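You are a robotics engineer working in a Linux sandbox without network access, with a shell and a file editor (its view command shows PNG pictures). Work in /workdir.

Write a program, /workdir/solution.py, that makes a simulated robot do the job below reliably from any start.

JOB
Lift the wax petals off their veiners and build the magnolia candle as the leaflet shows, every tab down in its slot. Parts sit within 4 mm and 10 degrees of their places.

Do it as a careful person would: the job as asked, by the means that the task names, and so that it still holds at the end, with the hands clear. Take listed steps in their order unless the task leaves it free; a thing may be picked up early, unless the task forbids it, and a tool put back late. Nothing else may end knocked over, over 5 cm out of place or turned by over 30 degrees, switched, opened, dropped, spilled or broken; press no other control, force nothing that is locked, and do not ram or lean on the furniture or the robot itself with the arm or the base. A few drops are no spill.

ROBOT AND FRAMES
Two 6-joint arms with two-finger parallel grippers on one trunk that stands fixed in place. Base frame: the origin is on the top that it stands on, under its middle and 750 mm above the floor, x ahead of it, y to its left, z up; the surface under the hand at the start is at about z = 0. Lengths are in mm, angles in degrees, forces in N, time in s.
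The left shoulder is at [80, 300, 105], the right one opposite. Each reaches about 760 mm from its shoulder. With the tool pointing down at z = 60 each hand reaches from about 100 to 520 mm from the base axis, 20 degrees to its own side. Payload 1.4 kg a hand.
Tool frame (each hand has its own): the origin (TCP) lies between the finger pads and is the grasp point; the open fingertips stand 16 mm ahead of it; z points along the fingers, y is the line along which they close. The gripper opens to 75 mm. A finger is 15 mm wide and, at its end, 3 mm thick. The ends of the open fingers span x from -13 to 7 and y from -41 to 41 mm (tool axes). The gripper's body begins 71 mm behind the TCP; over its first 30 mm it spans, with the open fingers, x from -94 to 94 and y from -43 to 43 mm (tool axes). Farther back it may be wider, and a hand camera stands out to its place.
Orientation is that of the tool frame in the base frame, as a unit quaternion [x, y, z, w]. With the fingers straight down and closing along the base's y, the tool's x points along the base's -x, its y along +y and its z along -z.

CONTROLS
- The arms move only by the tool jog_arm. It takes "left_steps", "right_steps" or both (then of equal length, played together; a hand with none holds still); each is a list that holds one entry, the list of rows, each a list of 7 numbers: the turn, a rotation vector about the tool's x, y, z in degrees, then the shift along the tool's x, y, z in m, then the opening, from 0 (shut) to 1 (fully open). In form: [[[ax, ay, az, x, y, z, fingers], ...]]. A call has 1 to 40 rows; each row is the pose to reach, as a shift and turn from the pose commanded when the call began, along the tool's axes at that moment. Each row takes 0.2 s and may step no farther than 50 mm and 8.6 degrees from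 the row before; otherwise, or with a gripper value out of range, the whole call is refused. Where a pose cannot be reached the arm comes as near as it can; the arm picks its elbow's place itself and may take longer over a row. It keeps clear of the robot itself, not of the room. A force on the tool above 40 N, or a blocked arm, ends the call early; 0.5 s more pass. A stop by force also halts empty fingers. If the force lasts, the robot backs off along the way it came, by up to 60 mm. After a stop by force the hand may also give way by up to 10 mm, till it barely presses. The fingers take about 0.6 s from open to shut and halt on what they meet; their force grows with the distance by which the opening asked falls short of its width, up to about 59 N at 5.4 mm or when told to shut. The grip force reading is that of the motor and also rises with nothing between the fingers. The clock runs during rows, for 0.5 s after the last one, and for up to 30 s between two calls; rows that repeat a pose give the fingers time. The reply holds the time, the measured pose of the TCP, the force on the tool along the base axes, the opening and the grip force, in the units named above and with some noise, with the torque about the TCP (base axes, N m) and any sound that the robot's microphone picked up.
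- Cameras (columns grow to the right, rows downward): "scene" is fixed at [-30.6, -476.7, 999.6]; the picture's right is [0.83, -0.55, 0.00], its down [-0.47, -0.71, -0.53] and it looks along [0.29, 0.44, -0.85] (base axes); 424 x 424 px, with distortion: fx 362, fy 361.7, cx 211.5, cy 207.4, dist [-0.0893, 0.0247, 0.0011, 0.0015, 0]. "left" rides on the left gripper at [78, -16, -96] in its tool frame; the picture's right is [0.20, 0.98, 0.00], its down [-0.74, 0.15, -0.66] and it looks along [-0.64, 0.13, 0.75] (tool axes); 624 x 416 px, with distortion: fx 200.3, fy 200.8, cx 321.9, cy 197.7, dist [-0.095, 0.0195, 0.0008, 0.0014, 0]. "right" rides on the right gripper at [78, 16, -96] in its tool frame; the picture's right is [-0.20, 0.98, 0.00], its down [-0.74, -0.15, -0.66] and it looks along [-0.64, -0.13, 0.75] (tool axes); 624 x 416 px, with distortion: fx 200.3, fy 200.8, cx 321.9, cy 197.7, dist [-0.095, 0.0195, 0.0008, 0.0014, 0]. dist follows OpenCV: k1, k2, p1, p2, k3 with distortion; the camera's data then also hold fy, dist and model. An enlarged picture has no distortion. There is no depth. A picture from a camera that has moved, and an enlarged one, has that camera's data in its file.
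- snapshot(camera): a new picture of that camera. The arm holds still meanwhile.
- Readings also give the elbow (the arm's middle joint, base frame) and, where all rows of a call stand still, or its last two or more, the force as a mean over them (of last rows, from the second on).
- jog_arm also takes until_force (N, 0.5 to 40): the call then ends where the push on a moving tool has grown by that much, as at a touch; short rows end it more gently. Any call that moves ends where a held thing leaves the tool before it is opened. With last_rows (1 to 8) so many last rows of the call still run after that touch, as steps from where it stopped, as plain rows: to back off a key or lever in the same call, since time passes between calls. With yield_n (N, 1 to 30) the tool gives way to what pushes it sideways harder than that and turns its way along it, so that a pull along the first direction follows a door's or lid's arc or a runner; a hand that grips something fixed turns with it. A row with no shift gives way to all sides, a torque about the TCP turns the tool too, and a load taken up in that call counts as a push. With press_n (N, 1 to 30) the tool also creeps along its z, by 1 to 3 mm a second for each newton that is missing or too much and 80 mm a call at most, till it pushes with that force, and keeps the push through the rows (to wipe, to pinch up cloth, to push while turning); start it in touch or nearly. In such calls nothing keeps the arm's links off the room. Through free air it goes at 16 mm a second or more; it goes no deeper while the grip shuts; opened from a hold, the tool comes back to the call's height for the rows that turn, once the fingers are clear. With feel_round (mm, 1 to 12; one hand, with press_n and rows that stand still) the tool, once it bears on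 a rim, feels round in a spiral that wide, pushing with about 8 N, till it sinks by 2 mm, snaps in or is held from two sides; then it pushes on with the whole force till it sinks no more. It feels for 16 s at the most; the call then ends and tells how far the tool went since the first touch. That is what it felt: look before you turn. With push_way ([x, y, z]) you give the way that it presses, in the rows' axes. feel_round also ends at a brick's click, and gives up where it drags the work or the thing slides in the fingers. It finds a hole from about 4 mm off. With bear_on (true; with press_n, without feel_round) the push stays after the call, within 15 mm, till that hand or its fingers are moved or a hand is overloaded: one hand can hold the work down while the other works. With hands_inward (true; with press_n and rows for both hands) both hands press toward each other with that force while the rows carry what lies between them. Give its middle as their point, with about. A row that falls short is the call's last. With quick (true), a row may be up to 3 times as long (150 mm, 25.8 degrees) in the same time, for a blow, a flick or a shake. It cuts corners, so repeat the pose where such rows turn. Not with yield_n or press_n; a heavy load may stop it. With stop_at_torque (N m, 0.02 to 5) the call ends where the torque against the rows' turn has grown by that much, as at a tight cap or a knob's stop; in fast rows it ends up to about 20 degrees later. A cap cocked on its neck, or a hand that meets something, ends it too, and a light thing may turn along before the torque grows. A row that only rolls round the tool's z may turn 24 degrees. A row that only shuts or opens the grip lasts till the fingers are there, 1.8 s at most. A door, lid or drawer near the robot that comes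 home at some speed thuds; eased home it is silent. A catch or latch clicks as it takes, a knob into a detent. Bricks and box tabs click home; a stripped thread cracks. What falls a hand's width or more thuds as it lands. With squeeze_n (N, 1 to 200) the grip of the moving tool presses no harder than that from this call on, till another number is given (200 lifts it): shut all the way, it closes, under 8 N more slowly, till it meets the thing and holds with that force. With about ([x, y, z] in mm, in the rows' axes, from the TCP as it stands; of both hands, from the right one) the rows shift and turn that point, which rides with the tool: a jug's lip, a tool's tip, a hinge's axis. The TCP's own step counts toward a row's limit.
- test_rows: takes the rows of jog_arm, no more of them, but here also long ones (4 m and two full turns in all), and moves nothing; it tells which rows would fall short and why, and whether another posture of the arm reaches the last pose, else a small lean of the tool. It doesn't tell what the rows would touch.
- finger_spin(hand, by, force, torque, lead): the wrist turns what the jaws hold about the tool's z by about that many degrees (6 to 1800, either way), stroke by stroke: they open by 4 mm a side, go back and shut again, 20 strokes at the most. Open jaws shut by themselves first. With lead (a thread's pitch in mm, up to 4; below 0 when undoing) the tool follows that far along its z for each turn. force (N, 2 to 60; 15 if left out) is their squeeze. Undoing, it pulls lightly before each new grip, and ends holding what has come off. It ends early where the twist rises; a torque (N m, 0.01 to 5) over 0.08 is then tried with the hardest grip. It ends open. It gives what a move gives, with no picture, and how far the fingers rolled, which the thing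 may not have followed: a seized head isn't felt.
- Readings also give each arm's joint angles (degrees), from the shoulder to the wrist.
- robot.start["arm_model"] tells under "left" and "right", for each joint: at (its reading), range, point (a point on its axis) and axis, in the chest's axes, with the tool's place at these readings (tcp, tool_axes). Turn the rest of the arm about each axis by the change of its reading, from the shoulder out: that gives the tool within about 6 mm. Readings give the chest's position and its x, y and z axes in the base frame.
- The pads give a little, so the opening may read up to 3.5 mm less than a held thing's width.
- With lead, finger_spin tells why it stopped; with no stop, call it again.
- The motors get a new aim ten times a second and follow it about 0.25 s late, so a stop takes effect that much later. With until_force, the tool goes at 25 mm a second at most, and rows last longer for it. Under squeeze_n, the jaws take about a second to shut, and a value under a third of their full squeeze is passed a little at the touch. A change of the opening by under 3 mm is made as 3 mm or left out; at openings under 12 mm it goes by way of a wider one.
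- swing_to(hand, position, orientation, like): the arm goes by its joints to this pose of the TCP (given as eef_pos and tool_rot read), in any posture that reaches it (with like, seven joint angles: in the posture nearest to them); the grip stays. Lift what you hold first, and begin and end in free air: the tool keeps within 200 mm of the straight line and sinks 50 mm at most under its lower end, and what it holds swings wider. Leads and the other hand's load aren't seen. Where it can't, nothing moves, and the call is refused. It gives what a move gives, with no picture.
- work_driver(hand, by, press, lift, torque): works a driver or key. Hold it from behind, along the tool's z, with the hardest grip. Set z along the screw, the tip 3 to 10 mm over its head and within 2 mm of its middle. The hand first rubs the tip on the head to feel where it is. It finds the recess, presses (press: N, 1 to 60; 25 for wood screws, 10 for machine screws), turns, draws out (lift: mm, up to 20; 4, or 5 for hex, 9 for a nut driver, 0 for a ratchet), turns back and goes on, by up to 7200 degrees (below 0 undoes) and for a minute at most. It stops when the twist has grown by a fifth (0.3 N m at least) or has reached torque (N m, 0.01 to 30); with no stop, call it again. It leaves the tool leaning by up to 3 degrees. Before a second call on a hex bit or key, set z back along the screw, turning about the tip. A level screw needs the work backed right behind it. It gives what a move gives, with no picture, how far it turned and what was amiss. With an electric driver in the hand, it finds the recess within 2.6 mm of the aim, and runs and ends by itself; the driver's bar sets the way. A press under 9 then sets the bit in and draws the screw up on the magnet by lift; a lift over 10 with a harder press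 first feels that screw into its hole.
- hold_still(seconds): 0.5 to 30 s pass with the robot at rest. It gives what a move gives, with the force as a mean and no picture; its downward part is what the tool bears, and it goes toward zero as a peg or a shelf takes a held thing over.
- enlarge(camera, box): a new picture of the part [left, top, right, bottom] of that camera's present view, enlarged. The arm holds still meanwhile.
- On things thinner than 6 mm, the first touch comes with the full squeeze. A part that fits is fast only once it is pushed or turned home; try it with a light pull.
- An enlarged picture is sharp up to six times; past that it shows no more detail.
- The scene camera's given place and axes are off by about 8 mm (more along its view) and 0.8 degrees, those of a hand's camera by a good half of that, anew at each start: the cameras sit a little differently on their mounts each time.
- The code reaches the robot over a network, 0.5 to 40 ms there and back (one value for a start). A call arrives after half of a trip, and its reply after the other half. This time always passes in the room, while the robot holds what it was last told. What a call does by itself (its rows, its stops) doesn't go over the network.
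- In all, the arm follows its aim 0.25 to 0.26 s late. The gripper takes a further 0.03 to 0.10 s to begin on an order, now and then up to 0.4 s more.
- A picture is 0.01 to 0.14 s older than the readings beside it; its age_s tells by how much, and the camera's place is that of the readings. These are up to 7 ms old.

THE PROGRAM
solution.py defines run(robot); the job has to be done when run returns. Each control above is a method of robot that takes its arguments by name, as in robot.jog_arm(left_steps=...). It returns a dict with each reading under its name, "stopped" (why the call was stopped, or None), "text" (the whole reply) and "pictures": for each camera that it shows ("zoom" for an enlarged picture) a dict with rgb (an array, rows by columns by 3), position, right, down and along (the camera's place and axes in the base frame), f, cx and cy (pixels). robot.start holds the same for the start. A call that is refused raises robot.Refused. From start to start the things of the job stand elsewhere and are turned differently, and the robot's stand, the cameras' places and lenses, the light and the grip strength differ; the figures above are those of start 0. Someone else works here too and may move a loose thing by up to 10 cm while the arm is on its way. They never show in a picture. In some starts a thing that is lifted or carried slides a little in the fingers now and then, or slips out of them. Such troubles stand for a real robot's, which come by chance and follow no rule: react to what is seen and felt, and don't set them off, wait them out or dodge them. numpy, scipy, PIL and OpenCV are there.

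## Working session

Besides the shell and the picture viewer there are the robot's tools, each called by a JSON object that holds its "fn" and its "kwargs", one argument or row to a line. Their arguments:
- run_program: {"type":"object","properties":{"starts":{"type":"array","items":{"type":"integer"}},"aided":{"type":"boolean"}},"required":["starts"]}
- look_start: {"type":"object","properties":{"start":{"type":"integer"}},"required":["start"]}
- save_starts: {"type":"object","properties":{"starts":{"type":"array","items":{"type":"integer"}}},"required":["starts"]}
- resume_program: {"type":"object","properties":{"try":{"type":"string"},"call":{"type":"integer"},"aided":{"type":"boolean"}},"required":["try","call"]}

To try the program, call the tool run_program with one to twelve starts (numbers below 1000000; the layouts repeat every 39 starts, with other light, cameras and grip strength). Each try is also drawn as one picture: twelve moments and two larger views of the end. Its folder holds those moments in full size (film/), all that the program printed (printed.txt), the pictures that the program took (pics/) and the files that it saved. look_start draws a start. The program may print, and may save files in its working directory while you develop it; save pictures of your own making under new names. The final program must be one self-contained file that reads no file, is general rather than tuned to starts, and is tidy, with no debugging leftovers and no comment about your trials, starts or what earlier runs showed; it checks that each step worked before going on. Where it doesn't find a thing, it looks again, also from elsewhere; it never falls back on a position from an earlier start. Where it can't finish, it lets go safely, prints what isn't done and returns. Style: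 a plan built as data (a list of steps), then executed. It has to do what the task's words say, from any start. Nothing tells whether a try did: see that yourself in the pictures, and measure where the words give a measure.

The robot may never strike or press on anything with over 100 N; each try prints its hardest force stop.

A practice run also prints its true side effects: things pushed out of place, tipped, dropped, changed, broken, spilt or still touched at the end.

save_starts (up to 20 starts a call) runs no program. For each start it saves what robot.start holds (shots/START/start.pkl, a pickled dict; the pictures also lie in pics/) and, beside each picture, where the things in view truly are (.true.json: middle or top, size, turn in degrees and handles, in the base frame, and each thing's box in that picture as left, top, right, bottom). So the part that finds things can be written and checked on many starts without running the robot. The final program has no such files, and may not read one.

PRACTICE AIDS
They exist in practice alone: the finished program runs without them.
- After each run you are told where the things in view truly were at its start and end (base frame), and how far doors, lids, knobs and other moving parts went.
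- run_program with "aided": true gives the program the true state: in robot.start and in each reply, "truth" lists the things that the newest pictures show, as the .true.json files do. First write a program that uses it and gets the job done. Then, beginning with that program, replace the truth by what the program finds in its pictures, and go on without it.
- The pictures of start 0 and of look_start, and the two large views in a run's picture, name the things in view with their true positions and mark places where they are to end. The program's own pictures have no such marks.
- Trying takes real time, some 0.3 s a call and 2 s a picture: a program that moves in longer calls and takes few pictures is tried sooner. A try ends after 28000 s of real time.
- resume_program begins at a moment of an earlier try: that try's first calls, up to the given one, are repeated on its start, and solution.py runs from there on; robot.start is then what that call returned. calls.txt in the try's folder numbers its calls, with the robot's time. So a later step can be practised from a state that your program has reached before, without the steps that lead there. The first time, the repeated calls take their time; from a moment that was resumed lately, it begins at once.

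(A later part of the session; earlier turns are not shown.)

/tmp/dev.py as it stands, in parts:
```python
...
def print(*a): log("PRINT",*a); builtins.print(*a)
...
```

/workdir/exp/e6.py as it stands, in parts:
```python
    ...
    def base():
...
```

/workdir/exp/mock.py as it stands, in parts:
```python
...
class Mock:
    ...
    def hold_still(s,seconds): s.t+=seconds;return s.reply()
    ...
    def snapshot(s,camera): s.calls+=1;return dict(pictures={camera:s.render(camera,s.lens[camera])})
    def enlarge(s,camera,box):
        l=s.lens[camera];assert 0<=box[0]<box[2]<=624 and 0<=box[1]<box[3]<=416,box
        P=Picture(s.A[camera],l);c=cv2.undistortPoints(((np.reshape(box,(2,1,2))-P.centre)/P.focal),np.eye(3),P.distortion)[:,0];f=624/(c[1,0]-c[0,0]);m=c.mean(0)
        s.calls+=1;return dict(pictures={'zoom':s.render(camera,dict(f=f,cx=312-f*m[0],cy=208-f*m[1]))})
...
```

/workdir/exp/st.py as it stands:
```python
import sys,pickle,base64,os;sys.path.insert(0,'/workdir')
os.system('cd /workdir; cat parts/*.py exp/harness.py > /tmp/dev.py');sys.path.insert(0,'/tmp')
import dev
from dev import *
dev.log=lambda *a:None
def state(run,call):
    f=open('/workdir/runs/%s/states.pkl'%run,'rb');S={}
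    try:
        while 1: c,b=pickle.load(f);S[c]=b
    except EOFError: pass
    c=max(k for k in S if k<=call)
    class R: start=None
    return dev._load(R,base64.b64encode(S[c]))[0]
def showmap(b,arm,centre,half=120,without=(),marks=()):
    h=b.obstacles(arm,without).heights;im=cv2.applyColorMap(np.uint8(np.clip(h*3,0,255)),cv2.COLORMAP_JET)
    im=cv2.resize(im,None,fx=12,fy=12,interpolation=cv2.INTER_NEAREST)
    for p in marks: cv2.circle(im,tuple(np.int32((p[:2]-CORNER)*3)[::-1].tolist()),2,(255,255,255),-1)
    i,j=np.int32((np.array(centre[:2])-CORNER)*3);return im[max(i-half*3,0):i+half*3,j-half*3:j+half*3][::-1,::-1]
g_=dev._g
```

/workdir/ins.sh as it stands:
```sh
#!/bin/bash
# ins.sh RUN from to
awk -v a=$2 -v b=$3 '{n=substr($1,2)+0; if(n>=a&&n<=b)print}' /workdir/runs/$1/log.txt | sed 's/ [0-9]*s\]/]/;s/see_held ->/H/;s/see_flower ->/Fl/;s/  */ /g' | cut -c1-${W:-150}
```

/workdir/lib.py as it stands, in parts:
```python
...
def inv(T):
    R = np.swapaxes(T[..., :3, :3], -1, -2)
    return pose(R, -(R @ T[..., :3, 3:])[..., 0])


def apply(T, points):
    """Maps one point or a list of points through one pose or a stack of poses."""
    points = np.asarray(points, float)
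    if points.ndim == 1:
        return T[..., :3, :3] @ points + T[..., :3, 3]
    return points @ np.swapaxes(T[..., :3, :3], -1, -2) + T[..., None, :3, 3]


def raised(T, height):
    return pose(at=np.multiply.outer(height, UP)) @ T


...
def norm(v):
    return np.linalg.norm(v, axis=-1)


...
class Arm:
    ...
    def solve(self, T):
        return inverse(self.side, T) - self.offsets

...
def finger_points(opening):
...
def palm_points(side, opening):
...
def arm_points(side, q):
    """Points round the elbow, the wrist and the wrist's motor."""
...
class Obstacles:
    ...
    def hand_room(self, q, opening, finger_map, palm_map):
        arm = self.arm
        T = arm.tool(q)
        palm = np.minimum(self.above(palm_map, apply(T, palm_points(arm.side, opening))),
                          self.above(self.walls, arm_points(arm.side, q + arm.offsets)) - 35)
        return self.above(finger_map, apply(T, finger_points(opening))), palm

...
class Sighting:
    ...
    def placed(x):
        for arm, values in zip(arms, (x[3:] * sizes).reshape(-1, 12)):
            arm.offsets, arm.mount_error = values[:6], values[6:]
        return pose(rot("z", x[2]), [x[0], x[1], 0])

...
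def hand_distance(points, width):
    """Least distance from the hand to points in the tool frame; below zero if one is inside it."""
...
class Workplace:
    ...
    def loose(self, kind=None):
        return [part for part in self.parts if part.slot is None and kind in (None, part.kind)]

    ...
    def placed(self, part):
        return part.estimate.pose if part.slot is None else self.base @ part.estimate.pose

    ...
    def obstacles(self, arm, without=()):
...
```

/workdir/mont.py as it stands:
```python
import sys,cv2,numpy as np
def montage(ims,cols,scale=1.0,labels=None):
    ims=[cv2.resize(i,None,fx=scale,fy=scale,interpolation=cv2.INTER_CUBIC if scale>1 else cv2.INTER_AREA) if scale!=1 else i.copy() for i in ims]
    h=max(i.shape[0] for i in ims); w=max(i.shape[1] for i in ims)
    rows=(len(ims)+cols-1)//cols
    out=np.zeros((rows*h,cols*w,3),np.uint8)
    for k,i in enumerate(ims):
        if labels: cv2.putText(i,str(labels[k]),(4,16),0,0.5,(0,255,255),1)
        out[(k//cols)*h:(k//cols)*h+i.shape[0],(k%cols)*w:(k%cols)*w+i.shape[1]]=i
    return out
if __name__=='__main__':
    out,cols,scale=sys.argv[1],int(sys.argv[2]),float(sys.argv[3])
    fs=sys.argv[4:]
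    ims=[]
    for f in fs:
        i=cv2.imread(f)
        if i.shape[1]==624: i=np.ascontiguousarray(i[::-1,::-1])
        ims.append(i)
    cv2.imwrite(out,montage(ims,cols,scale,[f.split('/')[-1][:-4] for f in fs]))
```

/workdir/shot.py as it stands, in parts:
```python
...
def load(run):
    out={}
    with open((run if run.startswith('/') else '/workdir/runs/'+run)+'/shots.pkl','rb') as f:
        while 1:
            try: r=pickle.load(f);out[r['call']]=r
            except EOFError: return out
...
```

```bash
cd /workdir && W=200 ./ins.sh 021_start0 545 600; sed -n 556,572p runs/021_start0/calls.txt | cut -c1-250; python3 shot.py 021_start0 559 560 562 564 566 568 -c 3
```

```text
[546] Fl 0.55 [-0.16 0.12 0.34 0.9 1.13 0.05]
[546] H 0.73 w 38.20 A phi 34 side -1 at [23.12 -0.07 33.64] foot [-0.62 -0.05 2.54] yaw -0 tilt 0.4 roll 0.1 F [0.5 0.2 1.5]
[550] settle -> [-0.4 0.11 0.24 0.01 0.25 -0.61]
[551] Fl 0.54 [-0.17 0.1 0.21 0.04 -0.74 0.16]
[551] H 0.76 w 38.20 A phi 34 side -1 at [23.22 -0.04 33.51] foot [1.14 1.22 3.14] yaw -0 tilt -0.2 roll 0.2 F [0.6 0.5 0.3]
[552] settle -> [ 0.26 -0.06 0.33 0.44 0.09 0.12]
[553] Fl 0.53 [-0.18 0.13 0.09 -0.32 -0.91 0.21]
[553] H 0.83 w 38.20 A phi 34 side -0 at [23.2 -0.07 33.51] foot [ 0.09 -0.36 3.1 ] yaw -0 tilt 0.3 roll -0.4 F [ 0. -0.1 1.2]
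[555] Fl 0.53 [-0.21 -0.03 -0. -0.21 -0.51 0.01]
[555] H 0.83 w 38.20 A phi 34 side -0 at [23.22 -0.05 33.48] foot [-0.53 0.08 -3.76] yaw -0 tilt 1.3 roll 0.3 F [-0.5 2. 0.7]
[555] enter -> True 0
[557] Fl 0.49 [-0.27 0.04 0.06 -0.5 -0.77 0.78]
[557] H 0.83 w 38.20 A phi 35 side 0 at [23.27 -0.01 33.49] foot [ 0.6 0.1 -11.91] yaw -0 tilt 0.1 roll -0.1 F [ 2.9 -3.4 1.4]
[560] Fl 0.60 [-0.3 0.03 -0.07 -0.09 -0.63 0.92]
[560] check_seated -> pink 0 0.89 [-0.52 1.5 0.83] ok true [371.0, 45.0, 52.0] yaw 0.0 tilt 4
[560] fetch pink petal cpu 87 pics 213
[560] choose -> pink petal None [343.87 -67.58 8.28] right A phi 88 side 0 at [ 1.1 0. -7.48] TAB left 2.8
[564] measure -> 0.93 [343.81 -65.48 6.59] yaw 83 tilt 59.5 roll 0.4 low -1.34
[566] measure -> 0.93 [343.99 -65.46 6.09] yaw 83 tilt 59.5 roll 0.3 low -1.84
[568] PRINT seat pink petal 4 of 5: something is in the right hand's way
[568] back_off 17.90
[569] fetch pink petal cpu 91 pics 215
[574] inspect -> right pink petal True 0.93 [345.3 -66.17 7.83] yaw 83 tilt 59.5 roll 0.2 low -0.09 true [338.0, -51.0, 2.0] yaw 81.0 tilt 59
[574] choose -> pink petal None [345.3 -66.17 7.83] right A phi 88 side 0 at [ 1.1 0. -7.48] TAB left 2.8
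[576] measure -> 0.89 [345.13 -66.44 5.94] yaw 83 tilt 59.5 roll 0.3 low -1.99
[578] measure -> 0.91 [345.12 -66.44 5.79] yaw 83 tilt 59.5 roll 0.4 low -2.15
[580] PRINT seat pink petal 4 of 5: something is in the right hand's way
[580] back_off 18.40
[581] fetch pink petal cpu 96 pics 219
[585] inspect -> right pink petal True 0.89 [347.31 -66.32 7.6 ] yaw 85 tilt 59.5 roll -0.2 low -0.33 true [339.0, -51.0, 2.0] yaw 83.0 tilt 59
[585] choose -> pink petal None [347.31 -66.32 7.6 ] right A phi 88 side 0 at [ 1.1 0. -7.48] TAB left 2.8
[587] measure -> 0.92 [347.32 -66.48 6.37] yaw 84 tilt 59.5 roll 0.3 low -1.57
[589] measure -> 0.90 [347. -66.43 6.13] yaw 84 tilt 59.4 roll 0.3 low -1.81
[591] PRINT seat pink petal 4 of 5: something is in the right hand's way
[591] back_off 18.20
[592] fetch pink petal cpu 102 pics 223
[599] inspect -> left pink petal True 0.80 [347.59 -65.89 8.82] yaw 85 tilt 60.0 roll 0.2 low 0.92 true [340.0, -50.0, 2.0] yaw 83.0 tilt 59
[599] choose -> pink petal None [347.59 -65.89 8.82] right A phi 88 side 0 at [ 1.1 0. -7.48] TAB left 2.8
556 844.2 s jog_arm
557 844.3 s enlarge
558 846.1 s jog_arm
559 848.4 s jog_arm
560 848.4 s enlarge
561 856.7 s jog_arm
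562 861.9 s jog_arm
563 862.6 s jog_arm
564 862.6 s enlarge
565 864.2 s jog_arm
566 864.2 s enlarge
567 865.6 s jog_arm
568 866.9 s jog_arm
569 868.8 s jog_arm
570 873.0 s jog_arm
571 873.0 s enlarge
572 878.4 s jog_arm
```

View /workdir/v/s.png

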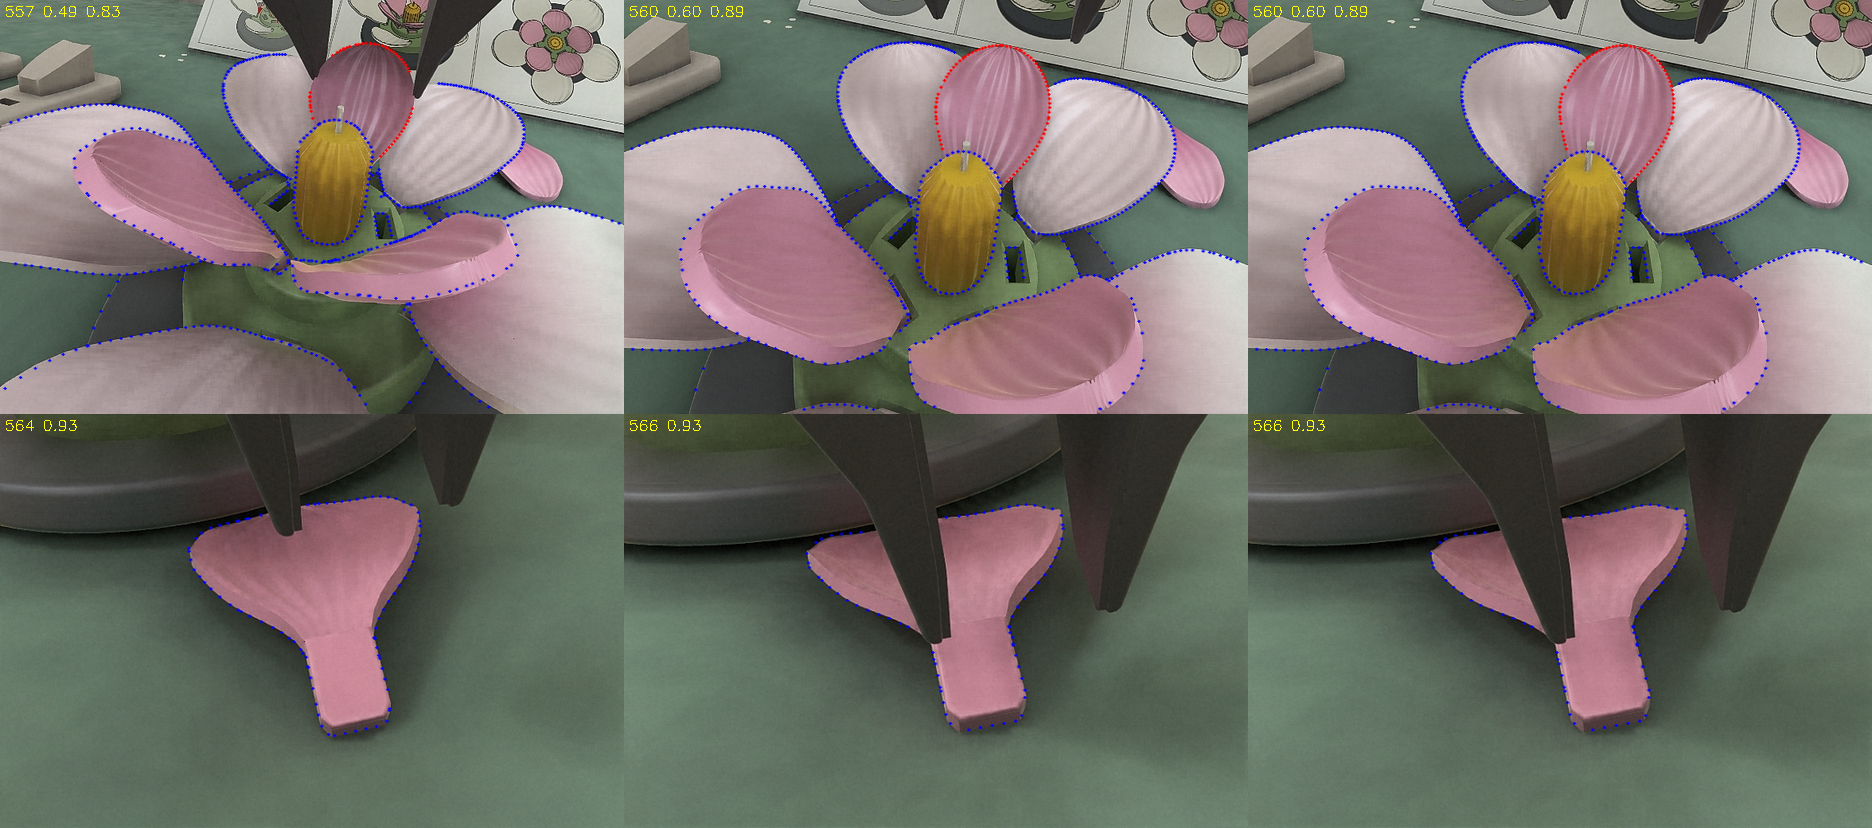

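```bash
cd /workdir/exp && cat > q1.py <<'E'
from st import *
from shot import load
def rep(run,call,shot):
    b=state(run,call);S=load(run);r=S[max(k for k in S if k<=shot)]
    arm=next(a for a in b.arms if a.name==r['arm']);T=r['tool'];fit=r['fits'][0]
    print(run,shot,'tool',T[:3,3],'z',T[:3,2],'x',T[:3,0],'q',r['q'],'cmd',r['command']-r['q'],'base',b.base[:3,3])
    for dz in (0,-5,-9):
        TT=raised(T,dz);out=[]
        for p in b.parts:
            P=apply(inv(TT)@b.placed(p),p.kind.skin)
            d=np.array([hand_distance(x[None],r['width']) for x in P[::3]])
            if d.min()<15: out.append((p.kind.name[:4],p.slot,round(d.min(),1),P[::3][d.argmin()].round()))
        o=b.obstacles(arm,[p for p in b.loose() if norm(p.middle-fit['pose'][:3,3])<40])
        q=arm.solve(TT)
        print('  dz',dz,out,'room',o.hand_room(q,r['width'],o.heights,o.medium),'tip z',apply(TT,finger_points(r['width']))[:,2].min())
        pp=apply(TT,palm_points(arm.side,r['width']));k=np.argsort(pp[:,2])[:2];print('    low palm',pp[k],palm_points(arm.side,r['width'])[k], 'arm',arm_points(arm.side,q+arm.offsets)[:,2].min())
rep('021_start0',560,566)
E
python3 q1.py; cd ..; for s in 9 10 11 7 2 6; do echo start $s; grep -n -B4 "hand's way" runs/021_start$s/log.txt | grep -E "choose|way" | cut -c1-150 | sed 's/  */ /g' | head -14; done
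```

```text
021_start0 566 tool [347.82 -79.67  27.76] z [ 0.06  0.47 -0.88] x [-0.12 -0.87 -0.48] q [ 31.54  12.6  114.09  37.5   21.32 -46.2 ] cmd [ 0.84  0.71  1.91 -1.25 -0.44  0.73] base [342.59  51.54   0.  ]
  dz 0 [('pink', None, np.float64(5.1), array([ 2.,  8., 20.]))] room (np.float64(11.668359114141992), np.float64(37.53839760545668)) tip z 11.668359114141989
    low palm [[ 379.22 -109.26   61.82]
 [ 309.92 -100.14   61.91]] [[  6.   -34.95 -42.  ]
 [  6.    34.95 -42.  ]] arm 194.661747007256
  dz -5 [('pink', None, np.float64(1.2), array([-1.,  8., 16.]))] room (np.float64(6.668359114142021), np.float64(32.538397605456694)) tip z 6.668359114141989
    low palm [[ 379.22 -109.26   56.82]
 [ 309.92 -100.14   56.91]] [[  6.   -34.95 -42.  ]
 [  6.    34.95 -42.  ]] arm 189.661747007256
  dz -9 [('pink', None, np.float64(-0.9), array([-4., 11., 14.]))] room (np.float64(2.668359114142021), np.float64(28.538397605456694)) tip z 2.668359114141989
    low palm [[ 379.22 -109.26   52.82]
 [ 309.92 -100.14   52.91]] [[  6.   -34.95 -42.  ]
 [  6.    34.95 -42.  ]] arm 185.661747007256
start 9
130-[214 323s] choose -> white petal None [451.64 206.2 11.47] left B phi 39 side -20 at [ 0.13 -3.05 -13.22] TAB left 2.2
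132:[217 330s] PRINT seat white petal 4 of 5: something is in the left hand's way
136-[224 346s] choose -> white petal None [450.59 203.23 12.04] left B phi 39 side -20 at [ 0.13 -3.05 -13.22] TAB left 2.2
138:[228 359s] PRINT seat white petal 4 of 5: something is in the left hand's way
142-[233 367s] choose -> white petal None [450.3 203.24 12.53] left A phi 69 side -18 at [ -0.96 -2.24 -11.26] TAB left 2.2
144:[237 380s] PRINT seat white petal 4 of 5: something is in the left hand's way
148-[242 388s] choose -> white petal None [451.17 205.22 12.32] left B phi 39 side -20 at [ 0.13 -3.05 -13.22] TAB left 2.2
150:[246 400s] PRINT seat white petal 4 of 5: something is in the left hand's way
154-[251 408s] choose -> white petal None [450.89 203.04 12.33] left A phi 69 side -18 at [ -0.96 -2.24 -11.26] TAB left 2.2
156:[255 421s] PRINT seat white petal 4 of 5: something is in the left hand's way
160-[260 429s] choose -> white petal None [451.32 205.3 12.19] left B phi 39 side -20 at [ 0.13 -3.05 -13.22] TAB left 2.2
162:[264 443s] PRINT seat white petal 4 of 5: something is in the left hand's way
166-[269 450s] choose -> white petal None [450.5 203.28 12.48] left A phi 69 side -18 at [ -0.96 -2.24 -11.26] TAB left 2.2
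169:[275 465s] PRINT seat white petal 4 of 5: something is in the left hand's way
start 10
392-[539 882s] choose -> pink petal None [438.37 304.6 9.64] left A phi 88 side 0 at [ 1.1 0. -7.48] TAB left 1.2
394:[542 893s] PRINT seat pink petal 5 of 5: something is in the left hand's way
398-[547 902s] choose -> pink petal None [438.09 304.1 8.76] left A phi 88 side 0 at [ 1.1 0. -7.48] TAB left 1.2
400:[551 914s] PRINT seat pink petal 5 of 5: something is in the left hand's way
404-[556 923s] choose -> pink petal None [438.27 303.77 9.32] left A phi 88 side 0 at [ 1.1 0. -7.48] TAB left 1.2
406:[559 932s] PRINT seat pink petal 5 of 5: something is in the left hand's way
410-[564 942s] choose -> pink petal None [437.89 304.03 9.39] left A phi 88 side 0 at [ 1.1 0. -7.48] TAB left 1.2
412:[568 955s] PRINT seat pink petal 5 of 5: something is in the left hand's way
416-[573 964s] choose -> pink petal None [438.22 303.81 9.12] left A phi 88 side 0 at [ 1.1 0. -7.48] TAB left 1.2
418:[576 974s] PRINT seat pink petal 5 of 5: something is in the left hand's way
422-[581 982s] choose -> pink petal None [438.14 304.16 9.2 ] left A phi 88 side 0 at [ 1.1 0. -7.48] TAB left 1.2
424:[584 991s] PRINT seat pink petal 5 of 5: something is in the left hand's way
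428-[589 1001s] choose -> pink petal None [438.23 304.02 9.26] left A phi 88 side 0 at [ 1.1 0. -7.48] TAB left 1.2
430:[593 1013s] PRINT seat pink petal 5 of 5: something is in the left hand's way
start 11
312-[461 740s] choose -> pink petal None [ 202.22 -144.68 8.41] left B phi 52 side 0 at [25.03 -0. 32.38] left 7.6
314:[466 757s] PRINT seat pink petal 2 of 5: something is in the left hand's way
340-[515 854s] choose -> pink petal None [178.72 -55.96 9.12] left B phi 34 side 0 at [24. -0. 31.64] left 7.6
344:[527 876s] PRINT seat pink petal 2 of 5: something is in the left hand's way
383-[577 954s] choose -> pink petal None [ 202.01 -144.48 8.49] left B phi 52 side 0 at [25.03 -0. 32.38] left 6.4
385:[582 970s] PRINT seat pink petal 3 of 5: something is in the left hand's way
407-[624 1058s] choose -> pink petal None [229.58 52.71 9.12] left A phi 28 side 0 at [24.5 0. 31.94] left 6.4
411:[634 1075s] PRINT seat pink petal 3 of 5: something is in the left hand's way
489-[741 1242s] choose -> pink petal None [479.57 -63.12 13.85] right A phi 95 side -35 at [ 0.14 -3.03 -6.93] TAB left 2.8
492:[748 1255s] PRINT seat pink petal 4 of 5: something is in the right hand's way
496-[754 1264s] choose -> pink petal None [ 459.76 -130.1 13.15] right A phi 89 side 18 at [ 0.85 1.61 -7.34] TAB left 2.8
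500:[765 1285s] PRINT seat pink petal 4 of 5: something is in the right hand's way
504-[771 1297s] choose -> pink petal None [ 458.85 -127.33 9.88] left A phi 88 side 0 at [ 1.1 0. -7.48] TAB left 2.8
507:[779 1316s] PRINT seat pink petal 4 of 5: something is in the left hand's way
start 7
176-[308 527s] choose -> white petal None [276.15 -36.88 14.37] right A phi 24 side 0 at [35.23 0. 21.23] left 1.1
179:[315 540s] PRINT seat white petal 5 of 5: something is in the right hand's way
183-[320 551s] choose -> white petal None [279.81 -35.23 15.43] left B phi 8 side 0 at [32.41 -0. 20.42] left 1.1
186:[326 566s] PRINT seat white petal 5 of 5: something is in the left hand's way
190-[331 576s] choose -> white petal None [277.85 -36.49 14.56] right A phi 24 side 0 at [35.23 0. 21.23] left 1.1
193:[338 592s] PRINT seat white petal 5 of 5: something is in the right hand's way
197-[344 603s] choose -> white petal None [279.91 -35.21 15.54] left B phi 8 side 0 at [32.41 -0. 20.42] left 1.1
200:[350 617s] PRINT seat white petal 5 of 5: something is in the left hand's way
204-[355 627s] choose -> white petal None [278.59 -36.68 14.43] right A phi 24 side 0 at [35.23 0. 21.23] left 1.1
207:[362 643s] PRINT seat white petal 5 of 5: something is in the right hand's way
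211-[367 653s] choose -> white petal None [280.32 -35.72 15.73] left B phi 40 side 0 at [36.05 -0. 21.73] left 1.1
215:[377 672s] PRINT seat white petal 5 of 5: something is in the left hand's way
219-[382 683s] choose -> white petal None [279.63 -36.11 14.82] left B phi 8 side 0 at [32.41 -0. 20.42] left 1.1
222:[388 696s] PRINT seat white petal 5 of 5: something is in the left hand's way
start 2
356-[515 802s] choose -> pink petal None [ 232.29 -306.46 8.9 ] right A phi 40 side 0 at [25.14 0. 32.5 ] left 4.1
359:[521 816s] PRINT seat pink petal 3 of 5: something is in the right hand's way
370:[541 855s] PRINT seat pink petal 3 of 5: something is in the right hand's way
409:[601 955s] PRINT seat pink petal 4 of 5: something is in the right hand's way
412:[606 964s] PRINT seat pink petal 4 of 5: something is in the right hand's way
415:[611 975s] PRINT seat pink petal 4 of 5: something is in the right hand's way
418:[616 985s] PRINT seat pink petal 4 of 5: something is in the right hand's way
start 6
415-[635 1004s] choose -> pink petal None [ 570.9 -336.83 6.74] right B phi 46 side 0 at [24.71 -0. 32.1 ] left 1.6
418:[645 1022s] PRINT seat pink petal 5 of 5: something is in the right hand's way
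```

```bash
cd /workdir && cat > solution.py <<'E'
import numpy as np, cv2
def run(robot):
    s=robot.start
    r=robot.hold_still(seconds=1.0)
    name=min(("left","right"),key=lambda n:r[n+"_eef_pos"][2])
    print(name,r[name+"_eef_pos"],r[name+"_wrist_force"],r[name+"_moment"],r[name+"_joint angles"])
    p=robot.snapshot(camera="scene")["pictures"]["scene"]
    d=np.array(r[name+"_eef_pos"])+[0,0,30]-p["position"]
    u=p["cx"]+p["f"]*(d@p["right"])/(d@p["along"]);v=p["cy"]+p["f"]*(d@p["down"])/(d@p["along"])
    h=55;u=np.clip(u,h,424-h);v=np.clip(v,h,424-h)
    z=robot.enlarge(camera="scene",box=[int(u-h),int(v-h),int(u+h),int(v+h)])["pictures"]["zoom"]["rgb"]
    w=robot.snapshot(camera=name)["pictures"][name]["rgb"]
    o=robot.snapshot(camera="left" if name=="right" else "right")["pictures"]["left" if name=="right" else "right"]["rgb"]
    H=640;f=lambda im:cv2.resize(im,(int(im.shape[1]*H/im.shape[0]),H),interpolation=cv2.INTER_CUBIC)
    cv2.imwrite("both.png",np.hstack([f(z),f(w[::-1,::-1])])[:,:,::-1])
E
```

```text
(no output)
```

{"fn": "resume_program", "kwargs": {
  "try": "021_start0",
  "call": 568
}}

```text
start 0: the program ran to its end; ended at 869 s after 5 calls; force stops 0; side effects: mg small3 is still touched; picture: runs/022_start0/film.png
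truly, at the start (base frame, mm): large white petal middle [193.0, 114.0, 2.0], turned 24.0 degrees; large white petal middle [171.0, 290.0, 5.0], turned 96.0 degrees; large white petal middle [296.0, 485.0, 2.0], turned -126.0 degrees; large white petal middle [479.0, 293.0, 2.0], turned 84.0 degrees; large white petal middle [463.0, 111.0, 2.0], turned 150.0 degrees; small pink petal middle [456.0, -45.0, 2.0], turned -165.0 degrees; small pink petal middle [242.0, 24.0, 2.0], turned 12.0 degrees; small pink petal middle [253.0, -343.0, 2.0], turned 84.0 degrees; small pink petal middle [338.0, -51.0, 2.0], turned 81.0 degrees; small pink petal middle [153.0, -120.0, 2.0], turned 80.0 degrees; yellow candle heart middle [501.0, -409.0, 26.0], turned 30.0 degrees; peg block middle [395.0, -325.0, 8.0], turned -90.0 degrees; large casting veiner middle [399.0, 330.0, 19.0], turned 0.0 degrees; large casting veiner middle [399.0, 245.0, 19.0], turned 0.0 degrees; small casting veiner middle [392.0, -240.0, 22.0], turned 0.0 degrees; small casting veiner middle [267.0, -295.0, 22.0], turned 0.0 degrees
truly, at the end (base frame, mm): large white petal middle [316.0, -13.0, 39.0], turned -108.0 degrees; large white petal middle [273.0, 46.0, 39.0], turned -180.0 degrees; large white petal middle [385.0, 81.0, 39.0], turned 36.0 degrees; large white petal middle [385.0, 9.0, 39.0], turned -36.0 degrees; large white petal middle [316.0, 103.0, 39.0], turned 108.0 degrees; small pink petal middle [456.0, -45.0, 2.0], turned -165.0 degrees; small pink petal middle [371.0, 45.0, 52.0], turned 0.0 degrees; small pink petal middle [306.0, 24.0, 52.0], turned -144.0 degrees; small pink petal middle [338.0, -51.0, 2.0], turned 80.0 degrees; small pink petal middle [306.0, 66.0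, 52.0], turned 144.0 degrees; yellow candle heart middle [335.0, 45.0, 50.0], turned 89.0 degrees; small casting veiner middle [267.0, -125.0, 22.0], turned 0.0 degrees; small casting veiner middle [392.0, -155.0, 22.0], turned 0.0 degrees; flower base middle [335.0, 45.0, 18.0], turned -90.0 degrees; small casting veiner middle [267.0, -210.0, 22.0], turned 0.0 degrees; small casting veiner middle [392.0, -240.0, 22.0], turned 0.0 degrees
right [339.9, -91.9, 16.3] [1.4, 0.0, 1.5] [0.02, 0.03, 0.01] [31.6, 13.7, 0.0, 114.8, 35.8, 68.6, -46.9]
```

{"fn": "resume_program", "kwargs": {
  "try": "021_start9",
  "call": 217
}}

```text
start 9: the program ran to its end; ended at 332 s after 5 calls; force stops 0; side effects: mg large2 is still touched; picture: runs/023_start9/film.png
truly, at the start (base frame, mm): large white petal middle [514.0, 419.0, 2.0], turned 87.0 degrees; large white petal middle [163.0, 379.0, 27.0], turned 27.0 degrees; large white petal middle [159.0, 229.0, 2.0], turned -22.0 degrees; large white petal middle [449.0, 244.0, 2.0], turned 72.0 degrees; large white petal middle [384.0, 532.0, 2.0], turned 130.0 degrees; small pink petal middle [205.0, -45.0, 2.0], turned -83.0 degrees; small pink petal middle [467.0, 69.0, 2.0], turned -124.0 degrees; small pink petal middle [310.0, 27.0, 2.0], turned -154.0 degrees; small pink petal middle [490.0, -72.0, 2.0], turned 76.0 degrees; small pink petal middle [198.0, -271.0, 2.0], turned 64.0 degrees; yellow candle heart middle [121.0, -54.0, 26.0], turned 58.0 degrees; peg block middle [395.0, -225.0, 8.0], turned -90.0 degrees; small casting veiner middle [392.0, -140.0, 22.0], turned 0.0 degrees; small casting veiner middle [267.0, -195.0, 22.0], turned 0.0 degrees; large casting veiner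 middle [274.0, 485.0, 19.0], turned 0.0 degrees; small casting veiner middle [267.0, -110.0, 22.0], turned 0.0 degrees
truly, at the end (base frame, mm): large white petal middle [316.0, 87.0, 39.0], turned -108.0 degrees; large white petal middle [387.0, 180.0, 36.0], turned 36.0 degrees; large white petal middle [449.0, 244.0, 2.0], turned 72.0 degrees; large white petal middle [384.0, 108.0, 39.0], turned -36.0 degrees; small pink petal middle [205.0, -45.0, 2.0], turned -83.0 degrees; small pink petal middle [467.0, 69.0, 2.0], turned -124.0 degrees; small pink petal middle [310.0, 27.0, 2.0], turned -154.0 degrees; small pink petal middle [490.0, -72.0, 2.0], turned 76.0 degrees; small pink petal middle [198.0, -271.0, 2.0], turned 64.0 degrees; yellow candle heart middle [121.0, -54.0, 26.0], turned 58.0 degrees; flower base middle [335.0, 145.0, 18.0], turned -90.0 degrees; large casting veiner middle [399.0, 345.0, 19.0], turned 0.0 degrees; leaflet middle [629.0, 145.0, 133.0], turned -90.0 degrees; large casting veiner middle [274.0, 315.0, 19.0], turned 0.0 degrees; large casting veiner middle [399.0, 430.0, 19.0], turned 0.0 degrees; small casting veiner middle [267.0, -195.0, 22.0], turned 0.0 degrees
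left [454.5, 208.6, 36.4] [0.5, 1.6, 5.6] [-0.07, 0.23, -0.01] [18.8, 14.0, 0.0, 113.1, 31.7, 88.9, -90.1]
```

{"fn": "resume_program", "kwargs": {
  "try": "021_start10",
  "call": 542
}}

```text
start 10: the program ran to its end; ended at 894 s after 5 calls; force stops 0; side effects: mg large0 is still touched; picture: runs/024_start10/film.png
truly, at the start (base frame, mm): large white petal middle [164.0, 235.0, 2.0], turned -65.0 degrees; large white petal middle [254.0, 505.0, 23.0], turned -173.0 degrees; large white petal middle [107.0, 587.0, 2.0], turned 76.0 degrees; large white petal middle [421.0, 416.0, 9.0], turned 131.0 degrees; large white petal middle [405.0, 596.0, 2.0], turned -43.0 degrees; small pink petal middle [196.0, 161.0, 2.0], turned 142.0 degrees; small pink petal middle [450.0, 318.0, 2.0], turned 54.0 degrees; small pink petal middle [266.0, -78.0, 2.0], turned -26.0 degrees; small pink petal middle [457.0, 91.0, 2.0], turned -42.0 degrees; small pink petal middle [220.0, -182.0, 2.0], turned -70.0 degrees; yellow candle heart middle [102.0, 156.0, 26.0], turned 101.0 degrees; flower base middle [335.0, 245.0, 18.0], turned -90.0 degrees; large casting veiner middle [372.0, 453.0, 19.0], turned 0.0 degrees; large casting veiner middle [274.0, 415.0, 19.0], turned 0.0 degrees; peg block middle [395.0, -125.0, 8.0], turned -90.0 degrees; leaflet middle [614.0, 229.0, 133.0], turned -87.0 degrees
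truly, at the end (base frame, mm): large white petal middle [386.0, 281.0, 37.0], turned 36.0 degrees; large white petal middle [385.0, 209.0, 39.0], turned -36.0 degrees; large white petal middle [316.0, 303.0, 39.0], turned 108.0 degrees; large white petal middle [273.0, 245.0, 39.0], turned 180.0 degrees; small pink petal middle [450.0, 318.0, 2.0], turned 54.0 degrees; small pink petal middle [346.0, 279.0, 52.0], turned 72.0 degrees; small pink petal middle [306.0, 224.0, 52.0], turned -144.0 degrees; flower base middle [335.0, 245.0, 18.0], turned -90.0 degrees; large casting veiner middle [372.0, 453.0, 19.0], turned 0.0 degrees; leaflet middle [614.0, 229.0, 133.0], turned -87.0 degrees; large casting veiner middle [274.0, 415.0, 19.0], turned 0.0 degrees; large casting veiner middle [399.0, 530.0, 19.0], turned 0.0 degrees; small casting veiner middle [392.0, 45.0, 22.0], turned 0.0 degrees; small casting veiner middle [267.0, 75.0, 22.0], turned 0.0 degrees; small casting veiner middle [205.0, -83.0, 22.0], turned -8.0 degrees; large casting veiner middle [209.0, 505.0, 19.0], turned 12.0 degrees
left [447.7, 293.5, 35.8] [2.2, 1.3, 5.3] [0.03, 0.16, 0.02] [6.0, 16.0, 0.0, 108.1, 36.9, 114.2, 58.9]
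```

{"fn": "resume_program", "kwargs": {
  "try": "021_start11",
  "call": 466
}}

```text
start 11: the program ran to its end; ended at 759 s after 5 calls; force stops 0; side effects: none; picture: runs/025_start11/film.png
truly, at the start (base frame, mm): large white petal middle [184.0, 239.0, 2.0], turned -175.0 degrees; large white petal middle [288.0, 199.0, 27.0], turned -5.0 degrees; large white petal middle [501.0, 306.0, 2.0], turned 75.0 degrees; large white petal middle [437.0, 69.0, 2.0], turned 50.0 degrees; large white petal middle [103.0, 11.0, 2.0], turned -116.0 degrees; small pink petal middle [228.0, -126.0, 2.0], turned 43.0 degrees; small pink petal middle [479.0, -139.0, 2.0], turned -55.0 degrees; small pink petal middle [294.0, -543.0, 2.0], turned -97.0 degrees; small pink petal middle [475.0, -36.0, 2.0], turned 118.0 degrees; small pink petal middle [380.0, -319.0, 2.0], turned 100.0 degrees; yellow candle heart middle [480.0, -318.0, 26.0], turned 35.0 degrees; small casting veiner middle [392.0, -255.0, 22.0], turned 0.0 degrees; large casting veiner middle [399.0, 230.0, 19.0], turned 0.0 degrees; small casting veiner middle [345.0, -349.0, 22.0], turned -21.0 degrees; large casting veiner middle [274.0, 285.0, 19.0], turned 0.0 degrees; small casting veiner middle [267.0, -310.0, 22.0], turned 0.0 degrees
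truly, at the end (base frame, mm): large white petal middle [385.0, -19.0, 39.0], turned 36.0 degrees; large white petal middle [273.0, -55.0, 39.0], turned -180.0 degrees; large white petal middle [316.0, -114.0, 39.0], turned -108.0 degrees; large white petal middle [385.0, -91.0, 39.0], turned -36.0 degrees; large white petal middle [316.0, 3.0, 39.0], turned 108.0 degrees; small pink petal middle [228.0, -126.0, 2.0], turned 43.0 degrees; small pink petal middle [479.0, -139.0, 2.0], turned -55.0 degrees; small pink petal middle [294.0, -543.0, 2.0], turned -97.0 degrees; small pink petal middle [475.0, -36.0, 2.0], turned 118.0 degrees; small pink petal middle [306.0, -34.0, 52.0], turned 144.0 degrees; yellow candle heart middle [335.0, -55.0, 50.0], turned 75.0 degrees; flower base middle [335.0, -55.0, 18.0], turned -90.0 degrees; small casting veiner middle [267.0, -225.0, 22.0], turned 0.0 degrees; small casting veiner middle [267.0, -310.0, 22.0], turned 0.0 degrees; small casting veiner middle [392.0, -255.0, 22.0], turned 0.0 degrees; small casting veiner middle [267.0, -395.0, 22.0], turned 0.0 degrees
left [247.1, -110.7, 28.5] [1.2, -5.8, -0.3] [0.06, 0.0, 0.03] [67.4, 44.1, 0.0, 64.4, 68.6, 81.1, -67.9]
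```

{"fn": "resume_program", "kwargs": {
  "try": "021_start7",
  "call": 315
}}

```text
start 7: the program ran to its end; ended at 541 s after 5 calls; force stops 0; side effects: mg veiner large0 is still touched; picture: runs/026_start7/film.png
truly, at the start (base frame, mm): large white petal middle [263.0, -11.0, 10.0], turned 90.0 degrees; large white petal middle [128.0, -112.0, 2.0], turned -155.0 degrees; large white petal middle [250.0, 206.0, 18.0], turned 49.0 degrees; large white petal middle [457.0, -242.0, 2.0], turned 74.0 degrees; large white petal middle [477.0, 197.0, 2.0], turned -70.0 degrees; small pink petal middle [186.0, -284.0, 2.0], turned -153.0 degrees; small pink petal middle [125.0, -431.0, 2.0], turned 63.0 degrees; small pink petal middle [170.0, -542.0, 2.0], turned -13.0 degrees; small pink petal middle [494.0, -525.0, 2.0], turned 116.0 degrees; small pink petal middle [448.0, -385.0, 2.0], turned -175.0 degrees; yellow candle heart middle [354.0, -579.0, 26.0], turned -129.0 degrees; small casting veiner middle [267.0, -495.0, 22.0], turned 0.0 degrees; large casting veiner middle [263.0, 217.0, 19.0], turned 28.0 degrees; large casting veiner middle [399.0, 130.0, 19.0], turned 0.0 degrees; small casting veiner middle [267.0, -410.0, 22.0], turned 0.0 degrees; large casting veiner middle [274.0, 100.0, 19.0], turned 0.0 degrees
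truly, at the end (base frame, mm): large white petal middle [263.0, -11.0, 10.0], turned 90.0 degrees; large white petal middle [316.0, -97.0, 39.0], turned 108.0 degrees; large white petal middle [316.0, -213.0, 39.0], turned -108.0 degrees; large white petal middle [385.0, -191.0, 39.0], turned -36.0 degrees; large white petal middle [273.0, -155.0, 39.0], turned -180.0 degrees; small pink petal middle [186.0, -284.0, 2.0], turned -153.0 degrees; small pink petal middle [125.0, -431.0, 2.0], turned 63.0 degrees; small pink petal middle [170.0, -542.0, 2.0], turned -13.0 degrees; small pink petal middle [494.0, -525.0, 2.0], turned 116.0 degrees; small pink petal middle [448.0, -385.0, 2.0], turned -175.0 degrees; yellow candle heart middle [354.0, -579.0, 26.0], turned -129.0 degrees; large casting veiner middle [293.0, 5.0, 19.0], turned 29.0 degrees; large casting veiner middle [274.0, 100.0, 19.0], turned 0.0 degrees; large casting veiner middle [399.0, 45.0, 19.0], turned 0.0 degrees; flower base middle [335.0, -155.0, 18.0], turned -90.0 degrees; large casting veiner middle [399.0, 130.0, 19.0], turned 0.0 degrees
right [270.7, -10.7, 40.9] [-0.1, 2.9, 5.3] [0.11, -0.17, -0.03] [62.3, 28.6, 0.0, 89.3, 62.5, 98.9, -37.6]
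```

{"fn": "resume_program", "kwargs": {
  "try": "021_start2",
  "call": 521
}}

```text
start 2: the program ran to its end; ended at 818 s after 5 calls; force stops 0; side effects: mg veiner small2 is still touched; picture: runs/027_start2/film.png
truly, at the start (base frame, mm): large white petal middle [171.0, 236.0, 2.0], turned 47.0 degrees; large white petal middle [176.0, 409.0, 2.0], turned 159.0 degrees; large white petal middle [142.0, 554.0, 2.0], turned 16.0 degrees; large white petal middle [489.0, 429.0, 2.0], turned -18.0 degrees; large white petal middle [476.0, 219.0, 2.0], turned -92.0 degrees; small pink petal middle [235.0, -284.0, 2.0], turned 81.0 degrees; small pink petal middle [267.0, 252.0, 2.0], turned 172.0 degrees; small pink petal middle [173.0, -37.0, 2.0], turned 158.0 degrees; small pink petal middle [464.0, 59.0, 2.0], turned 157.0 degrees; small pink petal middle [359.0, -277.0, 2.0], turned 73.0 degrees; yellow candle heart middle [371.0, 54.0, 26.0], turned 14.0 degrees; large casting veiner middle [399.0, 345.0, 19.0], turned 0.0 degrees; peg block middle [395.0, -225.0, 8.0], turned -90.0 degrees; large casting veiner middle [274.0, 315.0, 19.0], turned 0.0 degrees; large casting veiner middle [399.0, 430.0, 19.0], turned 0.0 degrees; large casting veiner middle [274.0, 400.0, 19.0], turned 0.0 degrees
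truly, at the end (base frame, mm): large white petal middle [385.0, 109.0, 39.0], turned -36.0 degrees; large white petal middle [316.0, 87.0, 39.0], turned -108.0 degrees; large white petal middle [273.0, 145.0, 39.0], turned -180.0 degrees; large white petal middle [385.0, 181.0, 39.0], turned 36.0 degrees; large white petal middle [316.0, 204.0, 39.0], turned 108.0 degrees; small pink petal middle [235.0, -284.0, 2.0], turned 81.0 degrees; small pink petal middle [267.0, 252.0, 2.0], turned 172.0 degrees; small pink petal middle [306.0, 124.0, 52.0], turned -144.0 degrees; small pink petal middle [306.0, 166.0, 52.0], turned 144.0 degrees; small pink petal middle [359.0, -277.0, 2.0], turned 73.0 degrees; yellow candle heart middle [335.0, 145.0, 50.0], turned -48.0 degrees; small casting veiner middle [268.0, -195.0, 22.0], turned 0.0 degrees; small casting veiner middle [267.0, -110.0, 22.0], turned 0.0 degrees; peg block middle [395.0, -225.0, 8.0], turned -90.0 degrees; small casting veiner middle [392.0, -140.0, 22.0], turned 0.0 degrees; large casting veiner middle [274.0, 400.0, 19.0], turned 0.0 degrees
right [244.0, -268.5, 32.5] [-1.6, -0.2, 12.3] [0.83, -0.5, 0.17] [35.5, 5.6, 0.0, 129.4, 61.4, 108.2, -44.0]
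```

```bash
cd /workdir && python3 -c "
import cv2,numpy as np
ims=[cv2.imread('runs/%s/both.png'%r) for r in ('022_start0','023_start9','024_start10')]
cv2.imwrite('v/a.png',np.vstack(ims))
ims=[cv2.imread('runs/%s/both.png'%r) for r in ('025_start11','026_start7','027_start2')]
cv2.imwrite('v/b.png',np.vstack(ims))"
```

```text
(no output)
```

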